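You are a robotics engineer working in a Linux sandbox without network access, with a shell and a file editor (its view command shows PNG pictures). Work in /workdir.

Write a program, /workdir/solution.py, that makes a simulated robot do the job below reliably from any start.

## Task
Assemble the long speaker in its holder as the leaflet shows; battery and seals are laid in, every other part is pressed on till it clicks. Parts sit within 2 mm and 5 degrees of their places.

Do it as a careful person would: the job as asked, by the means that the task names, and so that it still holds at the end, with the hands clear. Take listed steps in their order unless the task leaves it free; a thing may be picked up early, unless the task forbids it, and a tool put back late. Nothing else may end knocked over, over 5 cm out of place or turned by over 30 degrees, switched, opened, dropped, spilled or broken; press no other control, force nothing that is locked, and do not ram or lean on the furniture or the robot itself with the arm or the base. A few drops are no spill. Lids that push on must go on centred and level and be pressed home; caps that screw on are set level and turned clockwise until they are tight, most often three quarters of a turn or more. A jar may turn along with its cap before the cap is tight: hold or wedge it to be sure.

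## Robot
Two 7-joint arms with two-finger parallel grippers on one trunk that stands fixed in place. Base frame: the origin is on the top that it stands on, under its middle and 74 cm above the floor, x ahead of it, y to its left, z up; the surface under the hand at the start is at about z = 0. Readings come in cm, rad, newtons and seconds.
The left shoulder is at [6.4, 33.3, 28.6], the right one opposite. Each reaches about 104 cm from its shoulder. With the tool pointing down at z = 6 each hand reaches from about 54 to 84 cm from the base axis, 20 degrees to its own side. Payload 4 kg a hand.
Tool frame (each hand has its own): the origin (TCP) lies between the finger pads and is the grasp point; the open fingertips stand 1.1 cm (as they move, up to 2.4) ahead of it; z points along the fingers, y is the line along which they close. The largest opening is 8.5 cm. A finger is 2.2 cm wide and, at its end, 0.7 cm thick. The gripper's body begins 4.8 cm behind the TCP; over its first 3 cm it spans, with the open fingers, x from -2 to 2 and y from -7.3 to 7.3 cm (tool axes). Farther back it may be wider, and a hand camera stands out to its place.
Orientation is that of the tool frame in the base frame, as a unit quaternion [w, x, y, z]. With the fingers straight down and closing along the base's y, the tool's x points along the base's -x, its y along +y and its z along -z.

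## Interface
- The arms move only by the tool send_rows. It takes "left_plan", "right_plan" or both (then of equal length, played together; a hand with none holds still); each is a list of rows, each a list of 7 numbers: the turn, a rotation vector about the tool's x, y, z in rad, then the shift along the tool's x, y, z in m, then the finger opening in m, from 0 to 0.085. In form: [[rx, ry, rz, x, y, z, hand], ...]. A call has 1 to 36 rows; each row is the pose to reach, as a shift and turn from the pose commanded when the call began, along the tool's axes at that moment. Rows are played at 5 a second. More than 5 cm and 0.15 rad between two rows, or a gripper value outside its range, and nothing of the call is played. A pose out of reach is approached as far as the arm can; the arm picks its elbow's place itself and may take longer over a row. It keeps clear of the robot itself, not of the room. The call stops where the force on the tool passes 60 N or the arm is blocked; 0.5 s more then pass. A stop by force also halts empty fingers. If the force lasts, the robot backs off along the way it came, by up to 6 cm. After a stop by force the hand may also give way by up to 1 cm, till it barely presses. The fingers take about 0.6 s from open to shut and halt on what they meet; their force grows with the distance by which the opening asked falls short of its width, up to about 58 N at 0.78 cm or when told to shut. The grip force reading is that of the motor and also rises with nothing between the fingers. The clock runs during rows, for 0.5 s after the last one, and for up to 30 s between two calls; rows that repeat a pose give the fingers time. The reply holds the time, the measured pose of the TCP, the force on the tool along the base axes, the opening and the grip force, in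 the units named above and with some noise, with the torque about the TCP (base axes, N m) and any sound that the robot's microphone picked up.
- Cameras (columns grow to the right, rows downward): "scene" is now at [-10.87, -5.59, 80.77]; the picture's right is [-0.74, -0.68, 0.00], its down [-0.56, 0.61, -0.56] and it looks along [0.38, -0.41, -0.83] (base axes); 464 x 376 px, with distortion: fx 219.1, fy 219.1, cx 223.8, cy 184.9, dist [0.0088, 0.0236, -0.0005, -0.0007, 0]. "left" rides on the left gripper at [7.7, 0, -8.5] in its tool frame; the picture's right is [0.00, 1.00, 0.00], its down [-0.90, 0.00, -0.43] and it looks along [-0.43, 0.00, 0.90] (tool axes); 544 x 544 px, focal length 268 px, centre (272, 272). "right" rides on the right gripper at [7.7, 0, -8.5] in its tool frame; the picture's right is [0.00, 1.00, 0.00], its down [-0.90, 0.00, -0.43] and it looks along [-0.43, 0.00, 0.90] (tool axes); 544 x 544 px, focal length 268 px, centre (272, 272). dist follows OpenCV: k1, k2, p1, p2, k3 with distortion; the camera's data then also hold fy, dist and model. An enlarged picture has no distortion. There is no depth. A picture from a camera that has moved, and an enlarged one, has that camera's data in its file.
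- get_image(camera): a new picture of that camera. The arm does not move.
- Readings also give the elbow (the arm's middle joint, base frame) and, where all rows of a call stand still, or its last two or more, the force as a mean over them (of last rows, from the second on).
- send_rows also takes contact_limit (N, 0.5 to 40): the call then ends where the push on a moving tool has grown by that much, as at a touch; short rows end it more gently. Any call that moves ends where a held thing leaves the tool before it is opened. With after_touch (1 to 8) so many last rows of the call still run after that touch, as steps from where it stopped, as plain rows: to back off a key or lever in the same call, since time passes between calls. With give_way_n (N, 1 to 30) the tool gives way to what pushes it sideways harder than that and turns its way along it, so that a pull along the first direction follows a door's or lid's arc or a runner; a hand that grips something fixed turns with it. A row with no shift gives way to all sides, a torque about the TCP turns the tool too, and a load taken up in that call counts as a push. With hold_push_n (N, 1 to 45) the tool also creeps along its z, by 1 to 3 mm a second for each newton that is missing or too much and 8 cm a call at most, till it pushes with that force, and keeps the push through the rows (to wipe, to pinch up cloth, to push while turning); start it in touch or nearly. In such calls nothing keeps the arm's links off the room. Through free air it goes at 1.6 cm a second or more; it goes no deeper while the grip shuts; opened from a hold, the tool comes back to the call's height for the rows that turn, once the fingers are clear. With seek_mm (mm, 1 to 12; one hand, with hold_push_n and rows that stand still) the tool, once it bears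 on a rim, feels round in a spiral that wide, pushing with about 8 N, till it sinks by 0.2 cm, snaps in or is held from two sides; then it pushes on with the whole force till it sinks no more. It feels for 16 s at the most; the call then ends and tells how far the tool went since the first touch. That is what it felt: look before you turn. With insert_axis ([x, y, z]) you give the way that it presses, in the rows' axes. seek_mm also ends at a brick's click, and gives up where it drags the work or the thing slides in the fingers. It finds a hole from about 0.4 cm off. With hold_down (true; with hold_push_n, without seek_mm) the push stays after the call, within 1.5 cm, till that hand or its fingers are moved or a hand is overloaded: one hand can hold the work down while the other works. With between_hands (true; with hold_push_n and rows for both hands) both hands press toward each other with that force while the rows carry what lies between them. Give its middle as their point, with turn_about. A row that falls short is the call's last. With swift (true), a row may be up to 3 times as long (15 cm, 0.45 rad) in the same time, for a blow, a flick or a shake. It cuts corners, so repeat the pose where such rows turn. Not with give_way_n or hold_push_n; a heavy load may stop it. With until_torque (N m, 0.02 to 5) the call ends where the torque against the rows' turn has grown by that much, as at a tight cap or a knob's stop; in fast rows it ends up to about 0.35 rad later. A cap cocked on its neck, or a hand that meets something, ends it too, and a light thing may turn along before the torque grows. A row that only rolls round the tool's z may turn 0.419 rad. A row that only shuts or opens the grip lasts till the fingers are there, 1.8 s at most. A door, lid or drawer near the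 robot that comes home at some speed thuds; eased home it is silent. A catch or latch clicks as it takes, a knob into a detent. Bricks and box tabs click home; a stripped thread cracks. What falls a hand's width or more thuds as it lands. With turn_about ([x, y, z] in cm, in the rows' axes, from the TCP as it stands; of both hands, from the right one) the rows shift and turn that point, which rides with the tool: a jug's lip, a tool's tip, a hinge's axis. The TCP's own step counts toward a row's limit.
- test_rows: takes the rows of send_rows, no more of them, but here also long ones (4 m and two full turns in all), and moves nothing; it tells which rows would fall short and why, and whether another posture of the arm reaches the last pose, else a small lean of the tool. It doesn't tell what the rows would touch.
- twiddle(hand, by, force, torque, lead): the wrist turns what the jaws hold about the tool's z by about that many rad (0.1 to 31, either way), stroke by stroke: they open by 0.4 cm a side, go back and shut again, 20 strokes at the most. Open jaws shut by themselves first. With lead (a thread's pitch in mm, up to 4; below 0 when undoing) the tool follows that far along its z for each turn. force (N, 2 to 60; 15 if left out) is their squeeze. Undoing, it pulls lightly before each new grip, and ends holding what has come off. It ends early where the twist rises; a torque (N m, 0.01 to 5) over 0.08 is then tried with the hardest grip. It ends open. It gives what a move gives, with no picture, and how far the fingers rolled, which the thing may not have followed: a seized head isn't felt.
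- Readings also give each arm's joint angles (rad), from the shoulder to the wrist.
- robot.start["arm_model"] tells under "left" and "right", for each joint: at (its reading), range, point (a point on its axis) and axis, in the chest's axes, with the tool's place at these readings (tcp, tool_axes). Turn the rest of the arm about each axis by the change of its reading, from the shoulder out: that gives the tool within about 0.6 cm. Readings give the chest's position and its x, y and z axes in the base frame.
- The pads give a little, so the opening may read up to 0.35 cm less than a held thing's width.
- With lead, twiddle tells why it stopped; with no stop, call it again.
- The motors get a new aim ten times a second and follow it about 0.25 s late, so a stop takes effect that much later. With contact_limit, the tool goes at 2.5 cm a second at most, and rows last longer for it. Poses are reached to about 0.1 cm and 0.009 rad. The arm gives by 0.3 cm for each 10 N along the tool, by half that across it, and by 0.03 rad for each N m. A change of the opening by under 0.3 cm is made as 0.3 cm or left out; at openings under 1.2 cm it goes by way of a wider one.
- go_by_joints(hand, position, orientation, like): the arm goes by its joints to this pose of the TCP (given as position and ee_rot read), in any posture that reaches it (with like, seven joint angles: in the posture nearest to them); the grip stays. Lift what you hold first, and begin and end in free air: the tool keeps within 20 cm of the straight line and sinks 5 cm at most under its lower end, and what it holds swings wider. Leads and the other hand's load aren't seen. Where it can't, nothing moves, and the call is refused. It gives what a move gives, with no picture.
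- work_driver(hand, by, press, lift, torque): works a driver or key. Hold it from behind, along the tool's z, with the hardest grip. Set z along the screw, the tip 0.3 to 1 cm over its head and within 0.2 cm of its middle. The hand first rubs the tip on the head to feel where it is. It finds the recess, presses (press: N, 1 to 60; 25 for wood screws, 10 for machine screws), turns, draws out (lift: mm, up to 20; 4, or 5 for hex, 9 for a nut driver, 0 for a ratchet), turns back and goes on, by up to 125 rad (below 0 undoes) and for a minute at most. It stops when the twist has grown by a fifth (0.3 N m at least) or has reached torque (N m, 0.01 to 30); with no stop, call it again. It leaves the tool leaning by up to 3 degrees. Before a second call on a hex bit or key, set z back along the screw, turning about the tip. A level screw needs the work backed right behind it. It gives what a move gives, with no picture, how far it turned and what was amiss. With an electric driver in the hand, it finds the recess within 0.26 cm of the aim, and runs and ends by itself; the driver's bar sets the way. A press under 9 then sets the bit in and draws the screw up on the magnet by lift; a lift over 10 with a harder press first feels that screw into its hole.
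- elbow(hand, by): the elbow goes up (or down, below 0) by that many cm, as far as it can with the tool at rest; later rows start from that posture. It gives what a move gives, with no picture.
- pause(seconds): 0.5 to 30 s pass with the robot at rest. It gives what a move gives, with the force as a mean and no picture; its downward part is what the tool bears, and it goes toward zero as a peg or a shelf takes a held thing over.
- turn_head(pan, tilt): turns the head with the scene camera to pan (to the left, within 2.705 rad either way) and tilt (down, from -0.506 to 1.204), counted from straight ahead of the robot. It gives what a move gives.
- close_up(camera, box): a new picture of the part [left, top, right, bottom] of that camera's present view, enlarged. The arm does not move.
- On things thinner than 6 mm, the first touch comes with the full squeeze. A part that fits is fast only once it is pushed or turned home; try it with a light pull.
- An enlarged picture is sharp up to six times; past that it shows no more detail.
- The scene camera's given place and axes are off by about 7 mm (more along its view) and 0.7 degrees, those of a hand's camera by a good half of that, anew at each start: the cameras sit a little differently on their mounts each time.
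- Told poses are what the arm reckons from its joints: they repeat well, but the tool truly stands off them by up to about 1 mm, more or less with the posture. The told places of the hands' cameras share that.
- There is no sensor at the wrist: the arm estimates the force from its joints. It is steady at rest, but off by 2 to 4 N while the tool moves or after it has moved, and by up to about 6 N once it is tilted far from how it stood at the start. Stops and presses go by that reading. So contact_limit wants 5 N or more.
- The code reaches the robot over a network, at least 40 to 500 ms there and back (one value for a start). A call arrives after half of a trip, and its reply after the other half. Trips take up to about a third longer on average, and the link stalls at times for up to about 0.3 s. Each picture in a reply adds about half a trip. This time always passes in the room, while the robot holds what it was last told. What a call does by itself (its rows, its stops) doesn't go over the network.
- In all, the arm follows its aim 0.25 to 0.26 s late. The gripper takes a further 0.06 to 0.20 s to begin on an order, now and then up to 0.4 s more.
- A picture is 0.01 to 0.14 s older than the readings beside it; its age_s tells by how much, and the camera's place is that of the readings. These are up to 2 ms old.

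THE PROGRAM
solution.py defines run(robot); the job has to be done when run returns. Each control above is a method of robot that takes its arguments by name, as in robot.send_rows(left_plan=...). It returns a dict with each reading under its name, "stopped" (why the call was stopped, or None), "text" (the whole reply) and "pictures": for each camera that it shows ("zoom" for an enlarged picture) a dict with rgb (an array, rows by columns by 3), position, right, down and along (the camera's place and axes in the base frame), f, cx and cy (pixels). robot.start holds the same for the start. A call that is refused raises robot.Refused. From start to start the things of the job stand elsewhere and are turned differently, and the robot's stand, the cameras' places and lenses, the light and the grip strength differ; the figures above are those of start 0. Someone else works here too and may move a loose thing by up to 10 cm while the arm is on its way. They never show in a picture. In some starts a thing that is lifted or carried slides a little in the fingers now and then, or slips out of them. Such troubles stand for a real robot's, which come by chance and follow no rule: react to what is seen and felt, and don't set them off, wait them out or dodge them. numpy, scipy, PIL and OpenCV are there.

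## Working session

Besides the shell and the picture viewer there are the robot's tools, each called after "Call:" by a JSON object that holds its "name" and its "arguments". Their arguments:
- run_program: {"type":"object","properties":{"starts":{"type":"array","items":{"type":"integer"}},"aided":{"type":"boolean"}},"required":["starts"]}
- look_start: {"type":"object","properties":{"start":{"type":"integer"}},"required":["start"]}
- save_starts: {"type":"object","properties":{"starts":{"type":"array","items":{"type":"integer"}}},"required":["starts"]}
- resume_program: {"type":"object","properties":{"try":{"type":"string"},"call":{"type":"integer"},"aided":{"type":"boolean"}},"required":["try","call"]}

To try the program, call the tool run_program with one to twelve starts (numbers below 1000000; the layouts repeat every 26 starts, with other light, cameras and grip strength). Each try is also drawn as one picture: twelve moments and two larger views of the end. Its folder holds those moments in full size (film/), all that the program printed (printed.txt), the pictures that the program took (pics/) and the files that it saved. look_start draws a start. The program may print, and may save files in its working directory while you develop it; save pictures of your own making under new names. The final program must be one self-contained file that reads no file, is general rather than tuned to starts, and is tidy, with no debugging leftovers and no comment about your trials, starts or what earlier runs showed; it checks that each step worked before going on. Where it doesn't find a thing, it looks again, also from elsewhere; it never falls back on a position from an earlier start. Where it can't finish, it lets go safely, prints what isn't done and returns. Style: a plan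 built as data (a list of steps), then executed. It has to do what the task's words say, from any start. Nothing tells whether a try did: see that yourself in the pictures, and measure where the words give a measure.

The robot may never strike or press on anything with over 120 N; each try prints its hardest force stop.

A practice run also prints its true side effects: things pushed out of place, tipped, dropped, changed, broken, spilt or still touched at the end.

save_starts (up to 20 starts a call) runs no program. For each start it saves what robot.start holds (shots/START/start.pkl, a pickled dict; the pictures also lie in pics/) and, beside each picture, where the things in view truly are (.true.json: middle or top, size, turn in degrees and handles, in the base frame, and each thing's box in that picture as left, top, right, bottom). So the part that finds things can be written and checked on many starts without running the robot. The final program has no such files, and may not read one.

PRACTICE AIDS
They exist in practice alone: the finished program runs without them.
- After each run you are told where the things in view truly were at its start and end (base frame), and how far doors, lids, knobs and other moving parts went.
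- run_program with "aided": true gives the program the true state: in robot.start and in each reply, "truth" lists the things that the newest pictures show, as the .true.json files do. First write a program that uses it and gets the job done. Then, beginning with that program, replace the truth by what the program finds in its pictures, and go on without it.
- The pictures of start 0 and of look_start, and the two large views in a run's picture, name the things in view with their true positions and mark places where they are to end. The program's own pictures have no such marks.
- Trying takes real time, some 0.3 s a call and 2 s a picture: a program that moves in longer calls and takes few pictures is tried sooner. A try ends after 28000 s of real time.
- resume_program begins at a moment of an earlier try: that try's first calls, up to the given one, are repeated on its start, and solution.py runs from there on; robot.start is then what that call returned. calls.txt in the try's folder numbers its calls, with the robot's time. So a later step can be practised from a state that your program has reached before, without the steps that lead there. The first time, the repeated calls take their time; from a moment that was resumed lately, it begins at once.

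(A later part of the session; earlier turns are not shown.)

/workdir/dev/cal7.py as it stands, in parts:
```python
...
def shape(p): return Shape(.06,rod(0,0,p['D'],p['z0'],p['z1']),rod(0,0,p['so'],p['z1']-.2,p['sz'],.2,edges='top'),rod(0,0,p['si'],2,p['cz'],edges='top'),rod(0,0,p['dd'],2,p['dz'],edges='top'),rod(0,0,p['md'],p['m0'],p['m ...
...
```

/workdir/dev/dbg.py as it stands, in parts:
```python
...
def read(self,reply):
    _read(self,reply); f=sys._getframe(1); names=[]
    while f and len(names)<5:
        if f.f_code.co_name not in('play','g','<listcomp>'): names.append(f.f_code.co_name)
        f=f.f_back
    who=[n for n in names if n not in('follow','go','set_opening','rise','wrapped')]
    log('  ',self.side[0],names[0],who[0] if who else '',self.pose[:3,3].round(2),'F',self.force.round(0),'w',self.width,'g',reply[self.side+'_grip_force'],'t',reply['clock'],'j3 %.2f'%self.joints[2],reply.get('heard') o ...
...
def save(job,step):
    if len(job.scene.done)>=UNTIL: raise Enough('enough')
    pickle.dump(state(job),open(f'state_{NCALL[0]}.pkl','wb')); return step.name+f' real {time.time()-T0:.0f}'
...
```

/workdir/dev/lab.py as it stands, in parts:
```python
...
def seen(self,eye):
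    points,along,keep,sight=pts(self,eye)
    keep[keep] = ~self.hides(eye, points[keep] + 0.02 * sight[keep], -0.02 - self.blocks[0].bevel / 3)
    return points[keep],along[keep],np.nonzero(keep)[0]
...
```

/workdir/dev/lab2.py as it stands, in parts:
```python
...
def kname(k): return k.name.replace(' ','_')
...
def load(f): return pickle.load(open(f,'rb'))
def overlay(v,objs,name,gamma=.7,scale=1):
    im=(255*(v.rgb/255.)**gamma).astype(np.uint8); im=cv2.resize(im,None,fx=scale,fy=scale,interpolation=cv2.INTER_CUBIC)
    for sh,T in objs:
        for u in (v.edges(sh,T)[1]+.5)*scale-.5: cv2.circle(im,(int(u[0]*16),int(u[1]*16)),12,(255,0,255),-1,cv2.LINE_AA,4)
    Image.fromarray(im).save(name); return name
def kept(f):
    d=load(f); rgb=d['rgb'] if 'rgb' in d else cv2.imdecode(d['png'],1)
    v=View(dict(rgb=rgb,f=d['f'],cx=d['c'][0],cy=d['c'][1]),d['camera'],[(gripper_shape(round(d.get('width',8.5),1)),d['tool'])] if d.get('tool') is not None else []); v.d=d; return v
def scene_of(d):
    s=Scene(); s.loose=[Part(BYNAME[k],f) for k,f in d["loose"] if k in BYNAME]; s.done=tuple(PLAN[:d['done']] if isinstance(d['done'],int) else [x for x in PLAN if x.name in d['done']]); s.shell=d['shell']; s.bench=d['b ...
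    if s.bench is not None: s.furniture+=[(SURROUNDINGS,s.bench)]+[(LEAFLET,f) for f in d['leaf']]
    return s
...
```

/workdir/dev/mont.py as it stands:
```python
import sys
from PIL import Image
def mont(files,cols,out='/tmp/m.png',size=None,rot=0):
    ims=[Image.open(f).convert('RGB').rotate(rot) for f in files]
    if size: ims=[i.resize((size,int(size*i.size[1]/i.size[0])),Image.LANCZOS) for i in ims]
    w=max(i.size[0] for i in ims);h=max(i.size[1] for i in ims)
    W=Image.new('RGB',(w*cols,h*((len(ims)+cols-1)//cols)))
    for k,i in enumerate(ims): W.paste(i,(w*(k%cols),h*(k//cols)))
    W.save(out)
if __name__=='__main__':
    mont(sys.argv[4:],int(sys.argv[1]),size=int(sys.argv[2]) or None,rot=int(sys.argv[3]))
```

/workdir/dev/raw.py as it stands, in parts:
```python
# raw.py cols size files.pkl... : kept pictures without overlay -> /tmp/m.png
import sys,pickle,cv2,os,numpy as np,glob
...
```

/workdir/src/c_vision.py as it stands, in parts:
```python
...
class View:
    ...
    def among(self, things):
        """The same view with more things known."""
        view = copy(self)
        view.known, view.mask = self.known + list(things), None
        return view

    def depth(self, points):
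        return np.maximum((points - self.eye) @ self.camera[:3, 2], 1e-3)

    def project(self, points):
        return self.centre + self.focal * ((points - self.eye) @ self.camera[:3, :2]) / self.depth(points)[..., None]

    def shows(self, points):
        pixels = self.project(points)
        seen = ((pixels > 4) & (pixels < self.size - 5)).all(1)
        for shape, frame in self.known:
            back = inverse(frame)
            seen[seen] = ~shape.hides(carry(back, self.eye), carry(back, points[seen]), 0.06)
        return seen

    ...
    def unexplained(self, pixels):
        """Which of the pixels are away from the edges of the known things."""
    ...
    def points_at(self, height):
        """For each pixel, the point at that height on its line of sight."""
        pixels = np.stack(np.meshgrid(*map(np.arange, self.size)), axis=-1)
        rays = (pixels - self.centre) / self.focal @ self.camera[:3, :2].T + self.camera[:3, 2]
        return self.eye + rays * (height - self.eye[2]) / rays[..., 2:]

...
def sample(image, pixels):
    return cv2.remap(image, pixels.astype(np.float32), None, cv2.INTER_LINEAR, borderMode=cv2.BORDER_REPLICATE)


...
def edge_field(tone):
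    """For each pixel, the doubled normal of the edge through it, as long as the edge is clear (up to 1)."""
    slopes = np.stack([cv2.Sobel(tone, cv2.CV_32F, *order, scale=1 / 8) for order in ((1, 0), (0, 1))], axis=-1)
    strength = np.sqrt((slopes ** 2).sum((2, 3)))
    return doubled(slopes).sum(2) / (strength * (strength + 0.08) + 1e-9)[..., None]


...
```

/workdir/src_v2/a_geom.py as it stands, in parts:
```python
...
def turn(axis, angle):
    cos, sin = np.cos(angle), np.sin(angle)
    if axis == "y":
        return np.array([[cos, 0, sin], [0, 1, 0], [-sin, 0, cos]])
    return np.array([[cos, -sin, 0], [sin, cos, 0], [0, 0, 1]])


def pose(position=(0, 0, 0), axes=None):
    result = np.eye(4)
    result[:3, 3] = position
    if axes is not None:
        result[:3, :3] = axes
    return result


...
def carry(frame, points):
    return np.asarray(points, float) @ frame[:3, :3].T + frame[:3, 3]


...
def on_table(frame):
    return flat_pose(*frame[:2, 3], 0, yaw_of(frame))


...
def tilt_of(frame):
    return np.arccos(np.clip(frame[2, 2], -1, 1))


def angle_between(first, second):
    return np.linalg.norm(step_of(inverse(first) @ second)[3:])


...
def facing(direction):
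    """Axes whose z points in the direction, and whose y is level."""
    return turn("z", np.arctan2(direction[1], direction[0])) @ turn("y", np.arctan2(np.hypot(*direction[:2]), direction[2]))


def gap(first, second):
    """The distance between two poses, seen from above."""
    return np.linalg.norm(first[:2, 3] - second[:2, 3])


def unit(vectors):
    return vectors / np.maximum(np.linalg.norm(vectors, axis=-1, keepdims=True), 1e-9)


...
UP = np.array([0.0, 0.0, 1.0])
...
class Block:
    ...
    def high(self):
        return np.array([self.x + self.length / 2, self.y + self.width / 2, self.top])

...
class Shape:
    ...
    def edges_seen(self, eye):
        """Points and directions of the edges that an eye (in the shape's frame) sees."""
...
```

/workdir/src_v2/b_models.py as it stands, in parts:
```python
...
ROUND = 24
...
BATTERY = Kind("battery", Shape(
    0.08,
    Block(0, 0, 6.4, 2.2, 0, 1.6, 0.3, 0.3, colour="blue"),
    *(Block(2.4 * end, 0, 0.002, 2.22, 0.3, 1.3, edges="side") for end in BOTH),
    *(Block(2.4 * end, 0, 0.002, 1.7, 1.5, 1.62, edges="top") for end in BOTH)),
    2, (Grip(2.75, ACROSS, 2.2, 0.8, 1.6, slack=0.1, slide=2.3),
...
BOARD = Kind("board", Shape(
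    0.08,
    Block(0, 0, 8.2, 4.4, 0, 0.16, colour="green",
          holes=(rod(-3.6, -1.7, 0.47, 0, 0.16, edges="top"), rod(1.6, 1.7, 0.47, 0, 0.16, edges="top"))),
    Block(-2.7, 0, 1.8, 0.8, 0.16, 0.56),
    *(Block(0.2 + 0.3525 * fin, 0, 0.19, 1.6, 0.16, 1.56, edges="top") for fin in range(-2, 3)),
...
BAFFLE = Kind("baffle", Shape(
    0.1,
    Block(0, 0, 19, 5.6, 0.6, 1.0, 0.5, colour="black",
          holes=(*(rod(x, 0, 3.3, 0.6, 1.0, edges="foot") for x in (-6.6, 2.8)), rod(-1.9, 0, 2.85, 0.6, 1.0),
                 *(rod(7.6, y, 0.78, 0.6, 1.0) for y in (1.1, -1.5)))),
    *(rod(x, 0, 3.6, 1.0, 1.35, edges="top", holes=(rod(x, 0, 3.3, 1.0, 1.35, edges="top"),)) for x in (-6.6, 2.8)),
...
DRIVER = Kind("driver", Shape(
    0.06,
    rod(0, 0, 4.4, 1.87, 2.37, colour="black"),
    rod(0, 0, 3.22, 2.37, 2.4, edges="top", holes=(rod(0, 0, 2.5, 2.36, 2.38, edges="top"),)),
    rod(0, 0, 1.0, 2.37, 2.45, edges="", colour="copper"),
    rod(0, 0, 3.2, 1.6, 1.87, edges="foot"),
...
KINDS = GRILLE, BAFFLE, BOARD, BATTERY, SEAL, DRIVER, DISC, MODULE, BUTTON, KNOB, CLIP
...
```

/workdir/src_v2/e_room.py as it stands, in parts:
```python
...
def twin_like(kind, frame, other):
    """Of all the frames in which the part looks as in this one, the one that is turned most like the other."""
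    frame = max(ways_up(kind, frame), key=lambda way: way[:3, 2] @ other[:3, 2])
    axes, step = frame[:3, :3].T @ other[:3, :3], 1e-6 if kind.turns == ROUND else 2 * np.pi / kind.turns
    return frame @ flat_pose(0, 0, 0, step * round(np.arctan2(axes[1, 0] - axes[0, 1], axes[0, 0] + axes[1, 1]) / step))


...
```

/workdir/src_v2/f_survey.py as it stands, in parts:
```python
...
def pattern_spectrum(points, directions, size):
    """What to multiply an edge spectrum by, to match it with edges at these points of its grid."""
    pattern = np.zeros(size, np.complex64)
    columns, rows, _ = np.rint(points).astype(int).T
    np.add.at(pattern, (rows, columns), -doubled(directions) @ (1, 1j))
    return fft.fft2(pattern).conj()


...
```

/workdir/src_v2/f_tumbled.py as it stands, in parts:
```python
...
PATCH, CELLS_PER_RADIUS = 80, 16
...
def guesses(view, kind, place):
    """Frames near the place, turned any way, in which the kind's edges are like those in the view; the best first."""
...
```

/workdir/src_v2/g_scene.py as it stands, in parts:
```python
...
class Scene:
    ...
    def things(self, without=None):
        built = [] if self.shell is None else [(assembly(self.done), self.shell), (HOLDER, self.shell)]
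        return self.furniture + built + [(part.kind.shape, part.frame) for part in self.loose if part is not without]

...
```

```bash
cd /workdir; python dev/slips.py 044 2>&1 | tail -90
```

```text
044_start36 17 picks
   board          slid dt 14.5 moved 35.9  rel shell [-0.2 -5.1  9.5] ['follow', 'glide']
   first seal     LOST dt 6.2 moved 12.8  rel shell [ 16.  -16.8   5.5] ['follow', 'glide']
   second driver  LOST dt 4.2 moved 2.5  rel shell [-11.5 -13.1   8.4] ['follow', 'glide']
   bass disc      LOST dt 5.7 moved 8.1  rel shell [ -3.  -12.8  11. ] ['follow', 'glide']
044_start37 3 picks
   battery clip   LOST dt 18.3 moved 17.6  rel shell [0.3 3.5 5.6] ['press', 'press']
044_start38 10 picks
   battery clip   LOST dt 13.8 moved 20.6  rel shell [0.1 3.7 7.5] ['follow', 'lower']
045_start40 4 picks
   board          LOST dt 4.8 moved 0.9  rel shell [-3.8 18.8  8.3] ['follow', 'glide']
046_start39 15 picks
                  LOST dt 37.4 moved 7.1  rel shell [-9.7  3.1 18.2] ['swing_to', 'swing_to']
048_start47 17 picks
   second seal    LOST dt 1.7 moved 0.1  rel shell [ -4.9 -24.    4. ] ['follow', 'free_hand']
048_start49 6 picks
   baffle         slid dt 6.6 moved 12.4  rel shell [ 0.  -0.1  9.8] ['follow', 'glide']
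050_start48 3 picks
   battery        LOST dt 5.3 moved 4.3  rel shell [ 2.5 11.2  9.6] ['follow', 'glide']
051_start63 17 picks
   battery        LOST dt 3.6 moved 3.8  rel shell [-18.8  25.8   9. ] ['follow', 'glide']
   second driver  LOST dt 2.1 moved 0.1  rel shell [ 24.6 -26.    5.6] ['follow', 'fetch']
051_start67 18 picks
   board          LOST dt 3.4 moved 2.5  rel shell [ 8.8 16.5  7.6] ['follow', 'glide']
   board          LOST dt 3.2 moved 4.5  rel shell [ -9.2 -16.7   7.5] ['follow', 'glide']
   grille         LOST dt 4.2 moved 6.0  rel shell [  2.4 -18.1   5.9] ['follow', 'glide']
052_start53 6 picks
   board          LOST dt 11.4 moved 29.6  rel shell [ 0.1 -4.8 10.2] ['follow', 'glide']
052_start54 16 picks
   second seal    LOST dt 10.4 moved 32.1  rel shell [ 0.9 -8.2  9.9] ['follow', 'glide']
052_start55 17 picks
   first driver   LOST dt 4.5 moved 7.9  rel shell [ -1.9 -26.6   6.6] ['follow', 'glide']
052_start57 17 picks
   first seal     LOST dt 7.7 moved 11.2  rel shell [-0.3  4.8 10. ] ['follow', 'glide']
   first driver   LOST dt 3.4 moved 3.7  rel shell [10.6 -4.1  9.3] ['follow', 'glide']
052_start59 16 picks
   baffle         LOST dt 4.6 moved 6.8  rel shell [ 5.3  4.4 10.1] ['follow', 'glide']
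   grille         LOST dt 4.6 moved 8.3  rel shell [  7.2 -14.4  10.8] ['follow', 'glide']
052_start66 16 picks
   knob           LOST dt 1.7 moved 0.1  rel shell [-15.3  -7.    4.6] ['follow', 'fetch']
052_start69 22 picks
   board          LOST dt 16.7 moved 32.8  rel shell [ 0.  -5.   7.5] ['follow', 'lower']
   second seal    LOST dt 4.3 moved 4.4  rel shell [ -2.7 -37.3   4.9] ['follow', 'glide']
   second seal    LOST dt 12.4 moved 35.9  rel shell [-1.9 -2.7  9.9] ['follow', 'glide']
```

```bash
cd /workdir; cat > dev/t27.py <<'EOF'
from lab2 import *
def changes(before, view, height):
    earlier = sample(before.tone, before.project(view.points_at(height)))
    size = 2 * round(0.08 * view.focal / (view.eye[2] - height)) + 1
    kernel = np.ones((size, size))
    now = view.tone - np.median(view.tone - earlier, axis=(0, 1))
    def beyond(a, b):
        return np.maximum(a - cv2.dilate(b, kernel), cv2.erode(b, kernel) - a).clip(0)
    lum = np.maximum(beyond(now.mean(2), earlier.mean(2)), beyond(earlier.mean(2), now.mean(2)))
    hue = [cv2.GaussianBlur(t - t.mean(2, keepdims=True), (0, 0), 1.5) for t in (now, earlier)]
    chroma = np.maximum(beyond(*hue), beyond(*hue[::-1])).max(2)
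    return lum, chroma
out=[]
for f in sorted(glob.glob('/workdir/runs/053*/*drop*now.pkl')):
    now=kept(f); ref=kept(f.replace('now','ref')); close=kept(f.replace('now','close'))
    print(f, now.rgb.shape, now.focal, (now.eye-ref.eye), close.focal)
    for k,v in enumerate((now,close)):
        lum,ch=changes(ref,v,3)
        im=np.hstack([(255*(v.rgb/255.)**.7).astype(np.uint8), np.dstack([np.clip(lum*600,0,255),np.clip(ch*1800,0,255),0*lum]).astype(np.uint8)])
        n=f'/tmp/d{len(out)}.png'; Image.fromarray(im).save(n); out.append(im)
Image.fromarray(np.vstack([np.hstack(out[k:k+2]) for k in (0,2,4)])).resize((1632,1224)).save('/tmp/m.png')
EOF
cd dev && python t27.py
```

```text
/workdir/runs/053_start1000/036_drop_clip_now.pkl (544, 544, 3) 376.0 [ 0.07   0.05  -0.051] 1165.0
/workdir/runs/053_start1001/034_drop_battery_now.pkl (544, 544, 3) 383.8 [ 0.101 -0.032  0.024] 553.7
/workdir/runs/053_start1001/042_drop_board_now.pkl (544, 544, 3) 379.6 [-0.009  0.019 -0.042] 434.0
```

View /tmp/m.png

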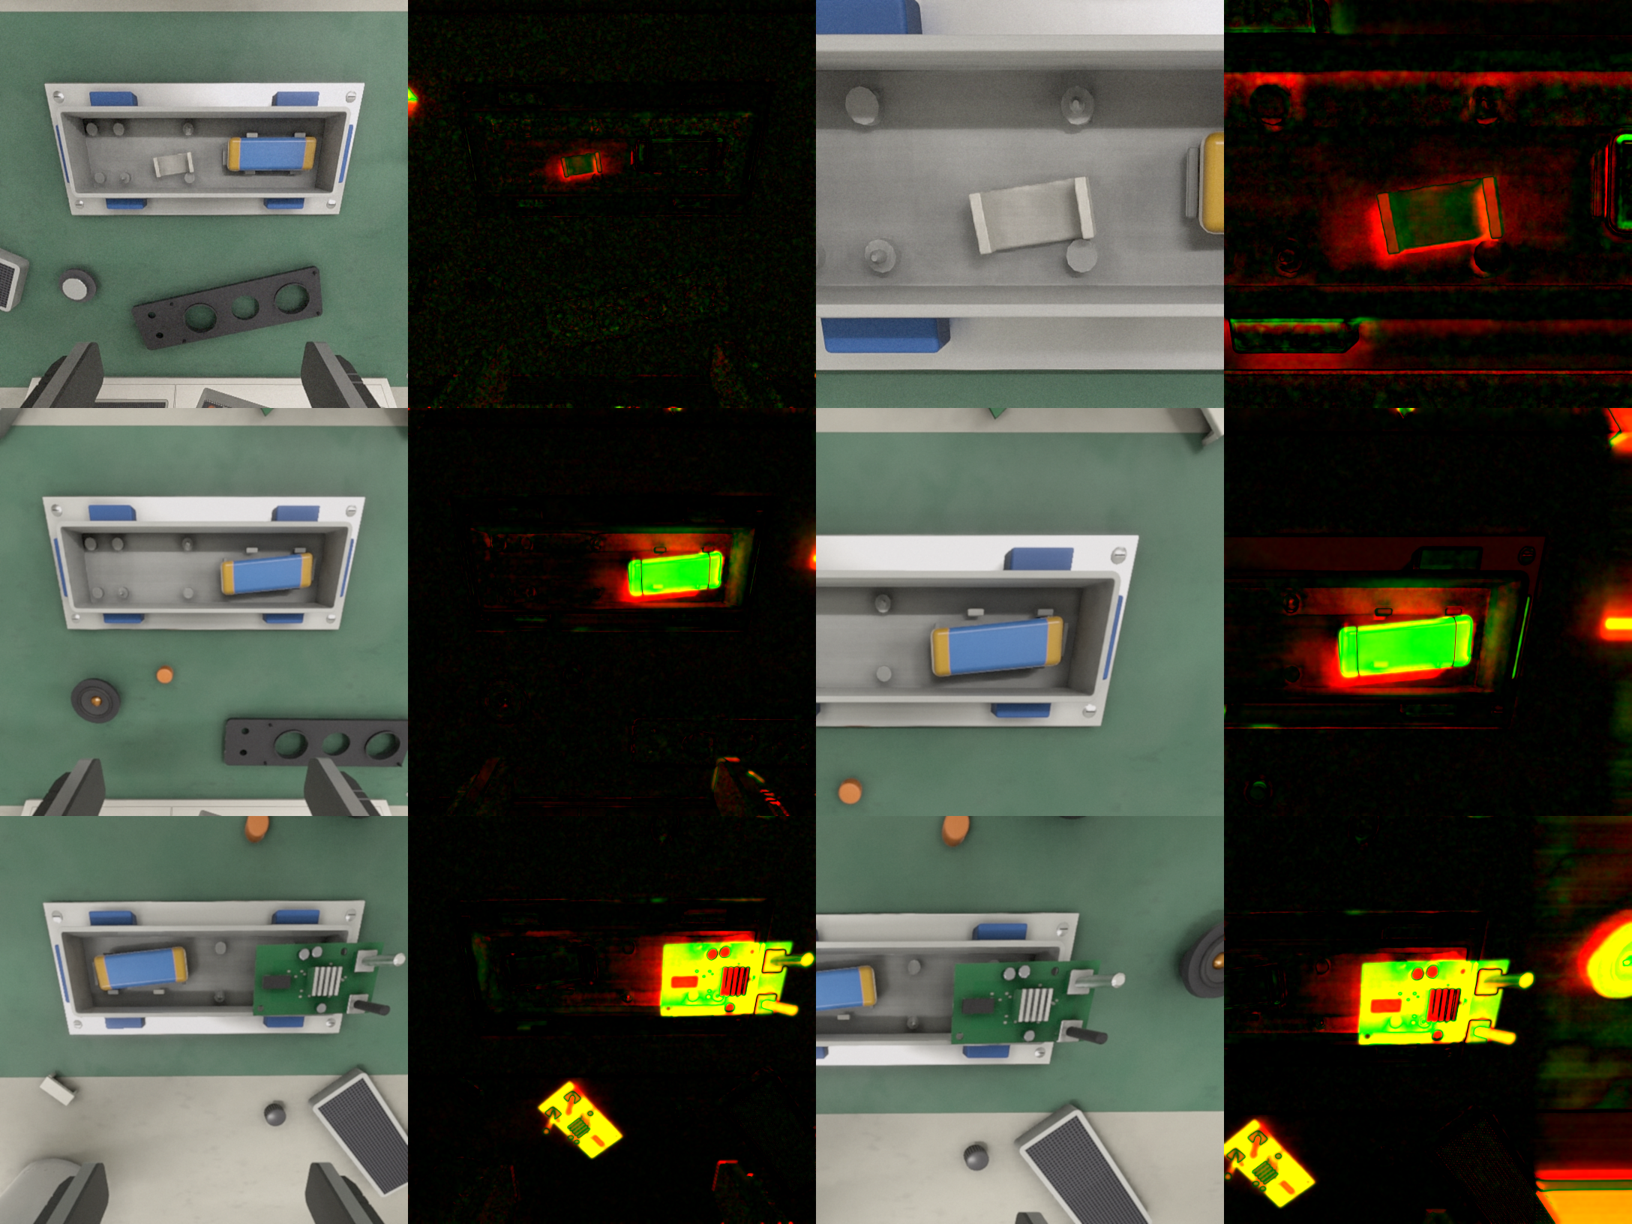

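```bash
cd /workdir; cat dev/t24.py; ls runs/052_start53/ | grep -v pkl | tr '\n' ' ' | cut -c1-1500; echo; grep -n "IDENT\|TROUBLE\|ROUND" runs/052_start53/log.txt | head -40; for s in 44 45 46 48; do echo == $s; grep -n "IDENT\|TROUBLE\|DROP" runs/050_start$s/log.txt | head -12; done
```

```text
# any-orientation identify on kept zooms: (file, kind, true middle)
exec(open('/workdir/dev/lab2.py').read())
def aligned(v,s):
    sh=Shape(.15,*assembly(s.done).blocks,*HOLDER.blocks)
    f=find([v],sh,s.shell,(.25,.25,.02,0,0,.003),grain=.08)
    if f.match>.4: s.shell=on_table(f.frame)
    return f.match
cases=[('044_start38/034',CLIP,(28.9,-37.4,3.5)),('044_start38/051',CLIP,(28.9,-37.2,3.5)),('044_start38/062',CLIP,(28.9,-37.2,3.5)),('044_start37/036',CLIP,(29,-34,2.8)),
('044_start36/102',DISC,(24.5,-53.1,.8)),('044_start36/104',DISC,(24.6,-53.1,.8)),('044_start36/118',DISC,(29.7,-60,1.8)),('043_start32/004',CLIP,(19.8,-9.6,1.9)),('043_start32/010',CLIP,(19.7,-9.7,1.9)),
('042_start29/008',CLIP,(18.2,-25.9,.7)),('042_start29/011',CLIP,(13.4,-24.2,.7)),('044_start36/093',DRIVER,(15.9,-54.9,1.2)),('044_start36/071',SEAL,(48.1,-59.8,.2)),('044_start38/035',CLIP,(33,-50,1.2)),('044_start38/039',CLIP,(25,-29.2,1.2)),('044_start36/108',DISC,(32.8,-50.7,1.2)),('045_start40/039',BOARD,(25.6,-20.1,1)),('045_start40/046',BOARD,(25.6,-20.1,1)),('045_start40/053',BOARD,(25.6,-20.1,1))]
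fs=[]
for n,k,mid in cases:
    if len(sys.argv)>1 and not any(a in n for a in sys.argv[1:]): continue
    f=glob.glob(f'/workdir/runs/{n}_*.pkl')[0]; v=kept(f); s=scene_of(v.d['state']); s.loose=[p for p in s.loose if p.kind is not k or np.linalg.norm(p.frame[:2,3]-mid[:2])>2.5]
    t=time.time(); m=aligned(v,s); v=v.among(s.things()); t1=time.time()
    place=np.array(mid,float)+(.3,-.3,0) if v.eye[2]<25 else v.spot_behind(v.project(np.array(mid,float)+(.4,-.3,0)))
    best=identify(v,k,place)
    if len(sys.argv)>1:
        for g in islice(guesses(v,k,place),10):
            r=refined(v,k.shape,g); nn,w,_=v.support(k.shape,r); print('   ',g[2,:3].round(2),r[2,:3].round(2),carry(r,k.shape.middle).round(2),'%.1f %.2f n %.1f'%(merit(v,k.shape,r),v.evidence(k.shape,r),len(w)*k.shape.spacing),np.histogram(w,5,(0,1))[0])
    print(n,k.name,'al %.2f %.1fs'%(m,t1-t),'%.1fs'%(time.time()-t1),'mid',carry(best.frame,k.shape.middle).round(2),'up',best.frame[2,:3].round(2),'%.2f/%.1f'%(best.match,merit(v,k.shape,best.frame)))
    fs.append(overlay(v,[(k.shape,best.frame)],f'/tmp/k{len(fs)}.png'))
os.system('python dev/mont.py 4 400 0 '+' '.join(fs))
001_calibrate_fingers.jpg 002_calibrate_fingers.jpg 003_round.jpg 004_confirm_workplace_holder.jpg 005_confirm_workplace_leaflet.jpg 006_align_shell.jpg 007_recognise_grille.jpg 008_recognise_baffle.jpg 009_recognise_board.jpg 010_recognise_battery.jpg 011_recognise_seal.jpg 012_recognise_seal.jpg 013_recognise_driver.jpg 014_recognise_driver.jpg 015_recognise_bass_disc.jpg 016_recognise_module.jpg 017_recognise_button.jpg 018_recognise_knob.jpg 019_recognise_knob.jpg 020_recognise_knob.jpg 021_recognise_knob.jpg 022_recognise_clip.jpg 023_inspect_battery.jpg 024_sight_held_battery.jpg 025_sight_held_battery.jpg 026_sight_shell_shell.jpg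 027_sight_shell_shell.jpg 028_sight_seat_battery.jpg 029_calibrate_fingers.jpg 030_calibrate_fingers.jpg 031_inspect_clip.jpg 032_inspect_clip.jpg 033_sight_held_clip.jpg 034_sight_held_clip.jpg 035_sight_shell_shell.jpg 036_inspect_board.jpg 037_sight_held_board.jpg 038_sight_shell_shell.jpg 039_sight_seat_board.jpg 040_round.jpg 041_align_shell.jpg 042_recognise_board.jpg 043_identify_board.jpg 044_recognise_board.jpg 045_identify_board.jpg 046_recognise_board.jpg 047_identify_board.jpg 048_recognise_board.jpg 049_identify_board.jpg 050_recognise_board.jpg 051_identify_board.jpg 052_round.jpg 053_align_shell.jpg 054_recognise_board.jpg 055_identify_board.jpg 056_recognise_board.jpg 057_identify_board.jpg 058_recognise_board.jpg 059_identify_board.jpg 060_recognise_board.jpg 061_identify_board.jpg 062_recognise_board.jpg 063_identify_board.j

12:[14] ROUND 003_round right [ 38. -25.  43.]
188:[136] TROUBLE it is not between the fingers
203:[152] ROUND 040_round right [ 28. -48.  38.]
207:[153] IDENT 043_identify_board match 0.00 at [ 28.96 -42.17   3.58] up [-0.18 -0.97 -0.17] tilt 100 13s
209:[154] IDENT 045_identify_board match 0.00 at [ 31.83 -46.51   4.31] up [ 1. -0.  0.] tilt 90 13s
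211:[155] IDENT 047_identify_board match 0.00 at [ 31.84 -42.38   6.68] up [-0.89  0.46  0.  ] tilt 90 13s
213:[156] IDENT 049_identify_board match 0.00 at [ 29.15 -36.31   7.43] up [ 0.63  0.76 -0.14] tilt 98 19s
215:[157] IDENT 051_identify_board match 0.00 at [ 41.66 -54.3    3.67] up [-0.  1.  0.] tilt 90 19s
218:[163] ROUND 052_round right [ 29. -62.  38.]
222:[164] IDENT 055_identify_board match 0.00 at [ 28.   -43.36   8.29] up [-0.78  0.62  0.  ] tilt 90 31s
224:[165] IDENT 057_identify_board match 0.00 at [ 27.6  -42.54   7.47] up [ 0.81 -0.58  0.1 ] tilt 84 41s
226:[166] IDENT 059_identify_board match 0.00 at [ 27.84 -49.23   9.36] up [0.91 0.05 0.41] tilt 66 41s
229:[167] IDENT 061_identify_board match 0.29 at [ 42.84 -39.44   2.18] up [0. 0. 1.] tilt 0 34s
231:[168] IDENT 063_identify_board match 0.46 at [ 53.17 -56.86   4.16] up [-0.05 -0.82  0.57] tilt 55 36s
239:[172] IDENT 065_identify_board match 0.00 at [ 54.77 -52.89   7.48] up [-0.09 -0.99 -0.06] tilt 93 46s
240:[172] TROUBLE it is no longer where it was
247:[181] ROUND 066_round right [ 51. -63.  20.]
250:[182] IDENT 069_identify_board match 0.00 at [ 57.53 -63.42   1.87] up [ 0.06 -0.97 -0.24] tilt 104 28s
252:[183] IDENT 071_identify_board match 0.49 at [ 30.83 -46.3    6.66] up [-0.6   0.78  0.18] tilt 80 28s
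255:[184] IDENT 073_identify_board match 0.00 at [ 41.66 -60.06   3.78] up [ 0. -0.  1.] tilt 0 24s
258:[185] IDENT 075_identify_board match 0.00 at [ 42.19 -59.67   3.79] up [ 0. -0.  1.] tilt 0 33s
260:[186] IDENT 077_identify_board match 0.49 at [ 51.09 -74.41   2.55] up [ 0.   -0.39 -0.92] tilt 157 21s
290:[209] IDENT 080_identify_board match 0.00 at [ 51.52 -74.15   2.71] up [ 0.   -0.39 -0.92] tilt 157 30s
291:[209] TROUBLE it is no longer where it was
298:[218] ROUND 081_round right [ 40. -75.  20.]
301:[219] IDENT 084_identify_board match 0.22 at [ 50.94 -73.93   2.56] up [ 0.   -0.63 -0.78] tilt 141 13s
303:[220] IDENT 086_identify_board match 0.29 at [ 52.8  -60.11   5.03] up [ 0.66 -0.55  0.51] tilt 59 33s
305:[221] IDENT 088_identify_board match 0.46 at [ 40.28 -62.56   5.01] up [-1.  0.  0.] tilt 90 20s
307:[222] IDENT 090_identify_board match 0.35 at [ 41.11 -66.36   4.99] up [ 0.91  0.42 -0.  ] tilt 90 19s
309:[223] IDENT 092_identify_board match 0.00 at [ 42.66 -75.81   2.91] up [ 0.1  -0.98  0.17] tilt 80 28s
317:[227] IDENT 094_identify_board match 0.14 at [ 39.76 -61.24   5.57] up [-1. -0. -0.] tilt 90 39s
318:[227] TROUBLE it is no longer where it was
325:[236] ROUND 095_round right [ 29. -62.  38.]
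328:[237] IDENT 098_identify_board match 0.00 at [ 40.3  -58.87   3.53] up [-0. -1.  0.] tilt 90 13s
330:[238] IDENT 100_identify_board match 0.00 at [ 40.41 -58.38   3.67] up [0. 1. 0.] tilt 90 14s
332:[239] IDENT 102_identify_board match 0.33 at [ 31.74 -48.3    7.78] up [-0.71 -0.7  -0.02] tilt 91 21s
334:[240] IDENT 104_identify_board match 0.43 at [ 53.65 -56.7    4.6 ] up [ 0.1  -0.91  0.4 ] tilt 66 14s
336:[241] IDENT 106_identify_board match 0.33 at [ 31.79 -46.86   4.3 ] up [ 1.    0.09 -0.02] tilt 91 16s
339:[247] ROUND 107_round right [ 41. -44.  38.]
343:[248] IDENT 110_identify_board match 0.70 at [ 43.   -53.91   4.45] up [0.7  0.71 0.  ] tilt 90 17s
== 44
86:[52] DROP (2, 2) 0.3 [ 30.6 -37.    6.1]
89:[54] TROUBLE it is not between the fingers
104:[69] IDENT 030_identify_battery match 0.72 at [ 29.07 -36.67   2.64] up [0.12 0.3  0.95] tilt 19 9s
112:[73] IDENT 033_identify_battery match 0.81 at [ 28.8  -36.45   2.46] up [0.12 0.3  0.95] tilt 19 13s
133:[92] IDENT 037_identify_battery match 0.67 at [ 17.06 -44.22   0.81] up [ 0. -0.  1.] tilt 0 6s
141:[96] IDENT 039_identify_battery match 0.62 at [ 17.19 -43.94   0.81] up [0. 0. 1.] tilt 0 9s
270:[201] DROP (-3, 0.5) 0.3 [ 29.2 -39.    7.5]
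273:[203] TROUBLE it is not between the fingers
283:[213] IDENT 058_identify_module match 0.59 at [ 27.73 -39.91   2.19] up [ 0.27  0.96 -0.06] tilt 93 15s
286:[213] TROUBLE no hand can take it from where it lies
294:[221] IDENT 062_identify_module match 0.00 at [ 28.31 -29.96   3.22] up [-0.07 -0.07  1.  ] tilt 5 15s
296:[222] IDENT 064_identify_module match 0.00 at [ 29.79 -29.95   3.16] up [-0.03 -0.09 -1.  ] tilt 175 12s
== 45
129:[86] DROP (0, 3.2) 0.3 [ 22.1 -16.4   6.3]
132:[88] TROUBLE it is not between the fingers
144:[98] IDENT 035_identify_clip match 0.72 at [ 26.18 -19.25   0.65] up [-0.  0. -1.] tilt 180 5s
169:[115] IDENT 038_identify_clip match 0.56 at [ 26.39 -19.29   0.66] up [ 0. -0. -1.] tilt 180 10s
197:[142] IDENT 042_identify_clip match 0.64 at [ 22.43 -36.15   1.45] up [-0.  1. -0.] tilt 90 6s
211:[152] IDENT 044_identify_clip match 0.66 at [ 22.77 -36.02   1.45] up [-0.  1. -0.] tilt 90 10s
240:[179] IDENT 048_identify_clip match 0.61 at [  6.52 -55.94   0.65] up [ 0. -0.  1.] tilt 0 7s
248:[183] IDENT 050_identify_clip match 0.71 at [  6.51 -56.03   0.65] up [ 0. -0.  1.] tilt 0 17s
353:[272] DROP (3, -2) 0.3 [ 17.1 -25.1   7.4]
356:[274] TROUBLE it is not between the fingers
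368:[286] IDENT 063_identify_module match 0.00 at [ 18.82 -17.15   3.98] up [-0.12  0.94 -0.32] tilt 109 21s
370:[287] IDENT 065_identify_module match 0.00 at [ 15.63 -25.64   3.76] up [-0.54  0.84  0.  ] tilt 90 16s
== 46
205:[155] DROP (-2, 2) 0.3 [ 31.1 -47.9   6.2]
208:[157] TROUBLE it is not between the fingers
219:[167] IDENT 043_identify_board match 0.33 at [ 31.98 -52.32   4.74] up [0.9  0.43 0.04] tilt 88 11s
221:[168] IDENT 045_identify_board match 0.37 at [ 32.11 -52.7    7.92] up [-0.96 -0.26  0.05] tilt 87 12s
223:[169] IDENT 047_identify_board match 0.00 at [ 28.03 -48.5    6.01] up [ 0.06 -0.99 -0.13] tilt 98 13s
225:[170] IDENT 049_identify_board match 0.38 at [ 32.23 -41.26   7.49] up [-0.86 -0.5   0.02] tilt 89 14s
228:[171] IDENT 051_identify_board match 0.52 at [ 43.92 -53.84   3.6 ] up [ 0.  1. -0.] tilt 90 16s
236:[175] IDENT 053_identify_board match 0.00 at [ 46.12 -48.57   2.43] up [ 0.   -0.79 -0.61] tilt 128 18s
237:[175] TROUBLE it is no longer where it was
248:[185] IDENT 057_identify_board match 0.00 at [ 50.73 -49.9    6.15] up [-0.77  0.59 -0.24] tilt 104 17s
250:[186] IDENT 059_identify_board match 0.00 at [ 29.53 -45.68   4.81] up [-0.02  0.95 -0.31] tilt 108 17s
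253:[187] IDENT 061_identify_board match 0.39 at [ 53.07 -56.02   7.52] up [-0.96  0.18  0.21] tilt 78 18s
== 48
86:[51] TROUBLE it is not between the fingers
98:[61] IDENT 031_identify_battery match 0.76 at [ 24.42 -21.55   0.81] up [ 0. -0.  1.] tilt 0 7s
108:[66] IDENT 034_identify_battery match 0.75 at [ 24.42 -21.56   0.8 ] up [-0. -0.  1.] tilt 0 12s
160:[108] DROP (4, 0.8) 0.3 [ 24.8 -35.3   6.4]
163:[110] TROUBLE it is not between the fingers
178:[124] IDENT 045_identify_clip match 0.70 at [ 23.82 -36.88   1.84] up [ 0. -0. -1.] tilt 180 10s
187:[129] IDENT 048_identify_clip match 0.00 at [ 23.85 -36.84   1.84] up [-0.  0. -1.] tilt 180 18s
188:[129] TROUBLE it is no longer where it was
199:[139] IDENT 052_identify_clip match 0.70 at [ 23.84 -36.91   1.84] up [ 0. -0. -1.] tilt 180 12s
208:[144] IDENT 055_identify_clip match 0.00 at [ 23.85 -36.84   1.84] up [-0.  0. -1.] tilt 180 21s
209:[144] TROUBLE it is no longer where it was
219:[154] IDENT 059_identify_clip match 0.70 at [ 23.83 -36.87   1.84] up [-0.  0. -1.] tilt 180 12s
```

```bash
cd /workdir; cat > dev/t28.py <<'EOF'
# rank of the true pose among guesses(): table parts (inspect) and seated parts (sight_shell of the next step)
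from lab2 import *
import random
def cases(per=5):
    random.seed(1); out=[]
    for k in KINDS:
        fs=sorted(glob.glob(f'/workdir/runs/05[12]_*/*_inspect_{kname(k)}.pkl')); random.shuffle(fs); n=0
        for f in fs:
            v=kept(f)
            if v.d['match']<.55: continue
            s=scene_of(v.d['state']); s.loose=[p for p in s.loose if gap(p.frame,v.d['frame'])>1.5]
            out.append(('T',f,k,v.among(s.things()),v.d['frame'])); n+=1
            if n>=per//2: break
    fs=sorted(glob.glob('/workdir/runs/05[12]_*/*_sight_shell_shell.pkl')); random.shuffle(fs); count={}
    for f in fs:
        d=load(f); s=scene_of(d['state'])
        if not s.done: continue
        step=s.done[-1]
        if count.get(step.kind,0)>=per: continue
        v=kept(f); T=d['frame']@pose(step.seat); s.shell=on_table(d['frame']); s.done=s.done[:-1]
        held=[p for p in s.loose if p.frame[2,3]>3]
        v=v.among(s.things())
        if v.shows(carry(T,step.kind.shape.corners*(.8,.8,0)+step.kind.shape.high[2]*UP*.9+.1*UP)).mean()<.7: continue
        count[step.kind]=count.get(step.kind,0)+1; out.append(('S',f,step.kind,v,T))
    return out
def rank(v,k,T,g=None,n=25):
    mid=carry(T,k.shape.middle); rng=np.random.default_rng(int(abs(mid.sum())*100))
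    place=mid+rng.normal(0,.2*k.shape.radius,3)*(1,1,0)+(0,0,rng.normal(0,.6))
    for i,f in enumerate(islice((g or guesses)(v,k,place),n)):
        if (angle_between(twin_like(k,f,T),T)<.4 or k.domed and tilt_of(f)>2.7) and np.linalg.norm(np.cross(carry(f,k.shape.middle)-mid,unit(mid-v.eye)))<.25*k.shape.radius: return i
    return 99
if __name__=='__main__':
    if len(sys.argv)>1: exec(open(sys.argv[1]).read())
    res={}; t=time.time()
    for w,f,k,v,T in cases(): res.setdefault((w,k.name),[]).append(rank(v,k,T))
    for key,r in res.items(): print(key,r)
    a=np.concatenate(list(res.values())); print('n',len(a),'top1',(a<1).mean(),'top3',(a<3).mean(),'top7',(a<7).mean(),'top25',(a<25).mean(),time.time()-t)
EOF
cd dev && python t28.py
```

```text
('T', 'grille') [11, 0]
('T', 'baffle') [99, 12]
('T', 'board') [99, 99]
('T', 'battery') [0, 1]
('T', 'seal') [0, 1]
('T', 'driver') [2, 0]
('T', 'bass disc') [2, 3]
('T', 'module') [0, 0]
('T', 'button') [0, 0]
('T', 'knob') [0, 0]
('T', 'clip') [3, 4]
('S', 'driver') [6, 4, 99, 99, 99]
('S', 'seal') [4, 3, 4, 0, 0]
('S', 'baffle') [99, 99, 99, 99, 99]
('S', 'battery') [99, 99, 99, 99, 99]
('S', 'button') [0, 2, 0, 2, 2]
('S', 'clip') [0, 1, 18, 0, 17]
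('S', 'bass disc') [1, 3, 1, 1, 1]
('S', 'knob') [0, 0, 0, 0, 0]
('S', 'board') [99, 99, 99, 99, 99]
n 67 top1 0.31343283582089554 top3 0.4925373134328358 top7 0.6268656716417911 top25 0.6865671641791045 23.586261749267578
```

```bash
cd /workdir; cat > dev/g1.py <<'EOF'
P=dict(dedup=1,pw=.5,rolls=30,blur=.9,persp=1,fine=1.0,sub=0)
for a in sys.argv[2:]: k_,v_=a.split('='); P[k_]=float(v_)
@cache
def aspects(kind):
    shape, views = kind.shape, []
    fine=P['fine']
    for polar in np.linspace(0, np.pi, 19 if kind.turns == ROUND else 1+2*round(6*fine)):
        count = 1 if kind.turns == ROUND else max(4 * round(6*fine * np.sin(polar)) // kind.turns, 1)
        views += [turn("z", 2 * np.pi * k / count / kind.turns) @ turn("y", polar) for k in range(count)]
    out=[]
    for axes in views:
        points, directions = shape.edges_seen(shape.middle + 22 * axes[:, 2])
        points, directions = (points - shape.middle) @ axes * CELLS_PER_RADIUS / shape.radius, directions @ axes
        flat=unit(directions[:,:2]); share=np.linalg.norm(directions[:,:2],axis=1)
        step=shape.spacing*CELLS_PER_RADIUS/shape.radius
        if P['dedup']:
            d=((points[:,None,:2]-points[:,:2])**2).sum(2); s=P['dedup']
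            crowd=(np.exp(-d/(2*s*s))*(flat@flat.T)**2)@share*step/(s*np.sqrt(2*np.pi))
            w=share/np.maximum(crowd,1)
        else: w=share**2
        out.append((axes,points,flat*np.sqrt(w)[:,None]))
    return out
def edge_spectrum(view, points):
    pixels = view.project(points)
    edges = edge_field(sample(view.tone, pixels)) * view.unexplained(pixels)[..., None]
    return fft.fft2(cv2.GaussianBlur(edges, (0, 0), P['blur']).view(np.complex64)[..., 0])
def guesses(view, kind, place):
    shape, scored = kind.shape, []
    cell = shape.radius / CELLS_PER_RADIUS
    far = np.linalg.norm(view.eye - place) / cell if P['persp'] else 30/cell
    A=aspects(kind); views=[a[0] for a in A]
    spectra=np.array([pattern_spectrum(p*far/(far-p[:,2:]),d,(PATCH,PATCH)) for _,p,d in A]); lengths=np.array([(d**2).sum() for _,_,d in A])
    steps = (np.arange(PATCH) - PATCH / 2) * cell
    cells = np.stack(np.meshgrid(steps, steps, [0]), axis=-1)[:, :, 0]
    view, near = view.among([]), np.linalg.norm(cells, axis=2) < shape.radius + 0.5
    view.tone = cv2.GaussianBlur(view.tone, (0, 0), 0.3 * cell * view.focal / view.depth(place))
    for roll in np.linspace(0, 2 * np.pi, int(P['rolls']), endpoint=False):
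        plane = pose(place, facing(view.eye - place) @ turn("z", roll))
        scores = fft.ifft2(edge_spectrum(view, carry(plane, cells)) * spectra).real[:, near]
        scored += [((score.max()-P['sub']*length) / length**P['pw'], plane, cells[near][score.argmax()], axes)
                   for score, length, axes in zip(scores, lengths, views)]
    chosen = []
    for _, plane, middle, axes in sorted(scored, key=lambda entry: -entry[0]):
        frame = plane @ pose(middle, axes.T) @ pose(-shape.middle)
        if all(angle_between(twin_like(kind, frame, other), other) > 0.4 for other in chosen):
            chosen.append(frame)
            yield frame
EOF
cd dev && python t28.py g1.py; python t28.py g1.py pw=0.25 | tail -1;  python t28.py g1.py dedup=1.5 | tail -1; python t28.py g1.py rolls=48 | tail -1
```

```text
('T', 'grille') [10, 0]
('T', 'baffle') [99, 0]
('T', 'board') [99, 19]
('T', 'battery') [0, 0]
('T', 'seal') [0, 0]
('T', 'driver') [1, 0]
('T', 'bass disc') [0, 0]
('T', 'module') [0, 0]
('T', 'button') [0, 0]
('T', 'knob') [0, 0]
('T', 'clip') [1, 0]
('S', 'driver') [5, 8, 15, 19, 99]
('S', 'seal') [2, 8, 2, 0, 0]
('S', 'baffle') [99, 99, 99, 99, 99]
('S', 'battery') [99, 99, 8, 99, 99]
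('S', 'button') [0, 2, 0, 0, 2]
('S', 'clip') [3, 2, 15, 1, 8]
('S', 'bass disc') [0, 0, 1, 0, 1]
('S', 'knob') [0, 0, 0, 0, 0]
('S', 'board') [99, 99, 99, 99, 99]
n 67 top1 0.43283582089552236 top3 0.582089552238806 top7 0.6119402985074627 top25 0.746268656716418 39.89991617202759
n 67 top1 0.373134328358209 top3 0.5522388059701493 top7 0.6567164179104478 top25 0.746268656716418 44.92176151275635
n 67 top1 0.44776119402985076 top3 0.5671641791044776 top7 0.6417910447761194 top25 0.7313432835820896 44.22051167488098
n 67 top1 0.44776119402985076 top3 0.582089552238806 top7 0.6119402985074627 top25 0.7164179104477612 47.676141023635864
```

```bash
cd /workdir/dev; cat > t29.py <<'EOF'
from t28 import *
exec(open(sys.argv[1]).read())
fs=[]; seen={}
for w,f,k,v,T in cases():
    if k not in (BOARD,BAFFLE,BATTERY,DRIVER) or seen.get((w,k),0)>=2 or (w=='T' and k in(BATTERY,DRIVER)): continue
    seen[w,k]=seen.get((w,k),0)+1
    mid=carry(T,k.shape.middle); g=next(guesses(v,k,mid))
    n=f'/tmp/k{len(fs)}.png'; overlay(v,[(k.shape,g)],n); im=np.array(Image.open(n)); v.unexplained(np.zeros((1,1,2))); im=(im*(.6+.4*v.mask[...,None])).astype(np.uint8)
    for u in v.edges(k.shape,T)[1]: cv2.circle(im,(int(u[0]),int(u[1])),1,(0,255,255),-1)
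    Image.fromarray(im).save(n); fs.append(n); print(w,k.name,np.linalg.norm(v.eye-mid).round(1))
os.system('python /workdir/dev/mont.py 4 400 0 '+' '.join(fs))
EOF
python t29.py g1.py
```

```text
T baffle 16.3
T baffle 15.5
T board 16.0
T board 17.7
S driver 14.0
S baffle 16.8
S baffle 21.9
S driver 16.0
S battery 17.8
S board 14.4
S battery 16.2
S board 14.8
```

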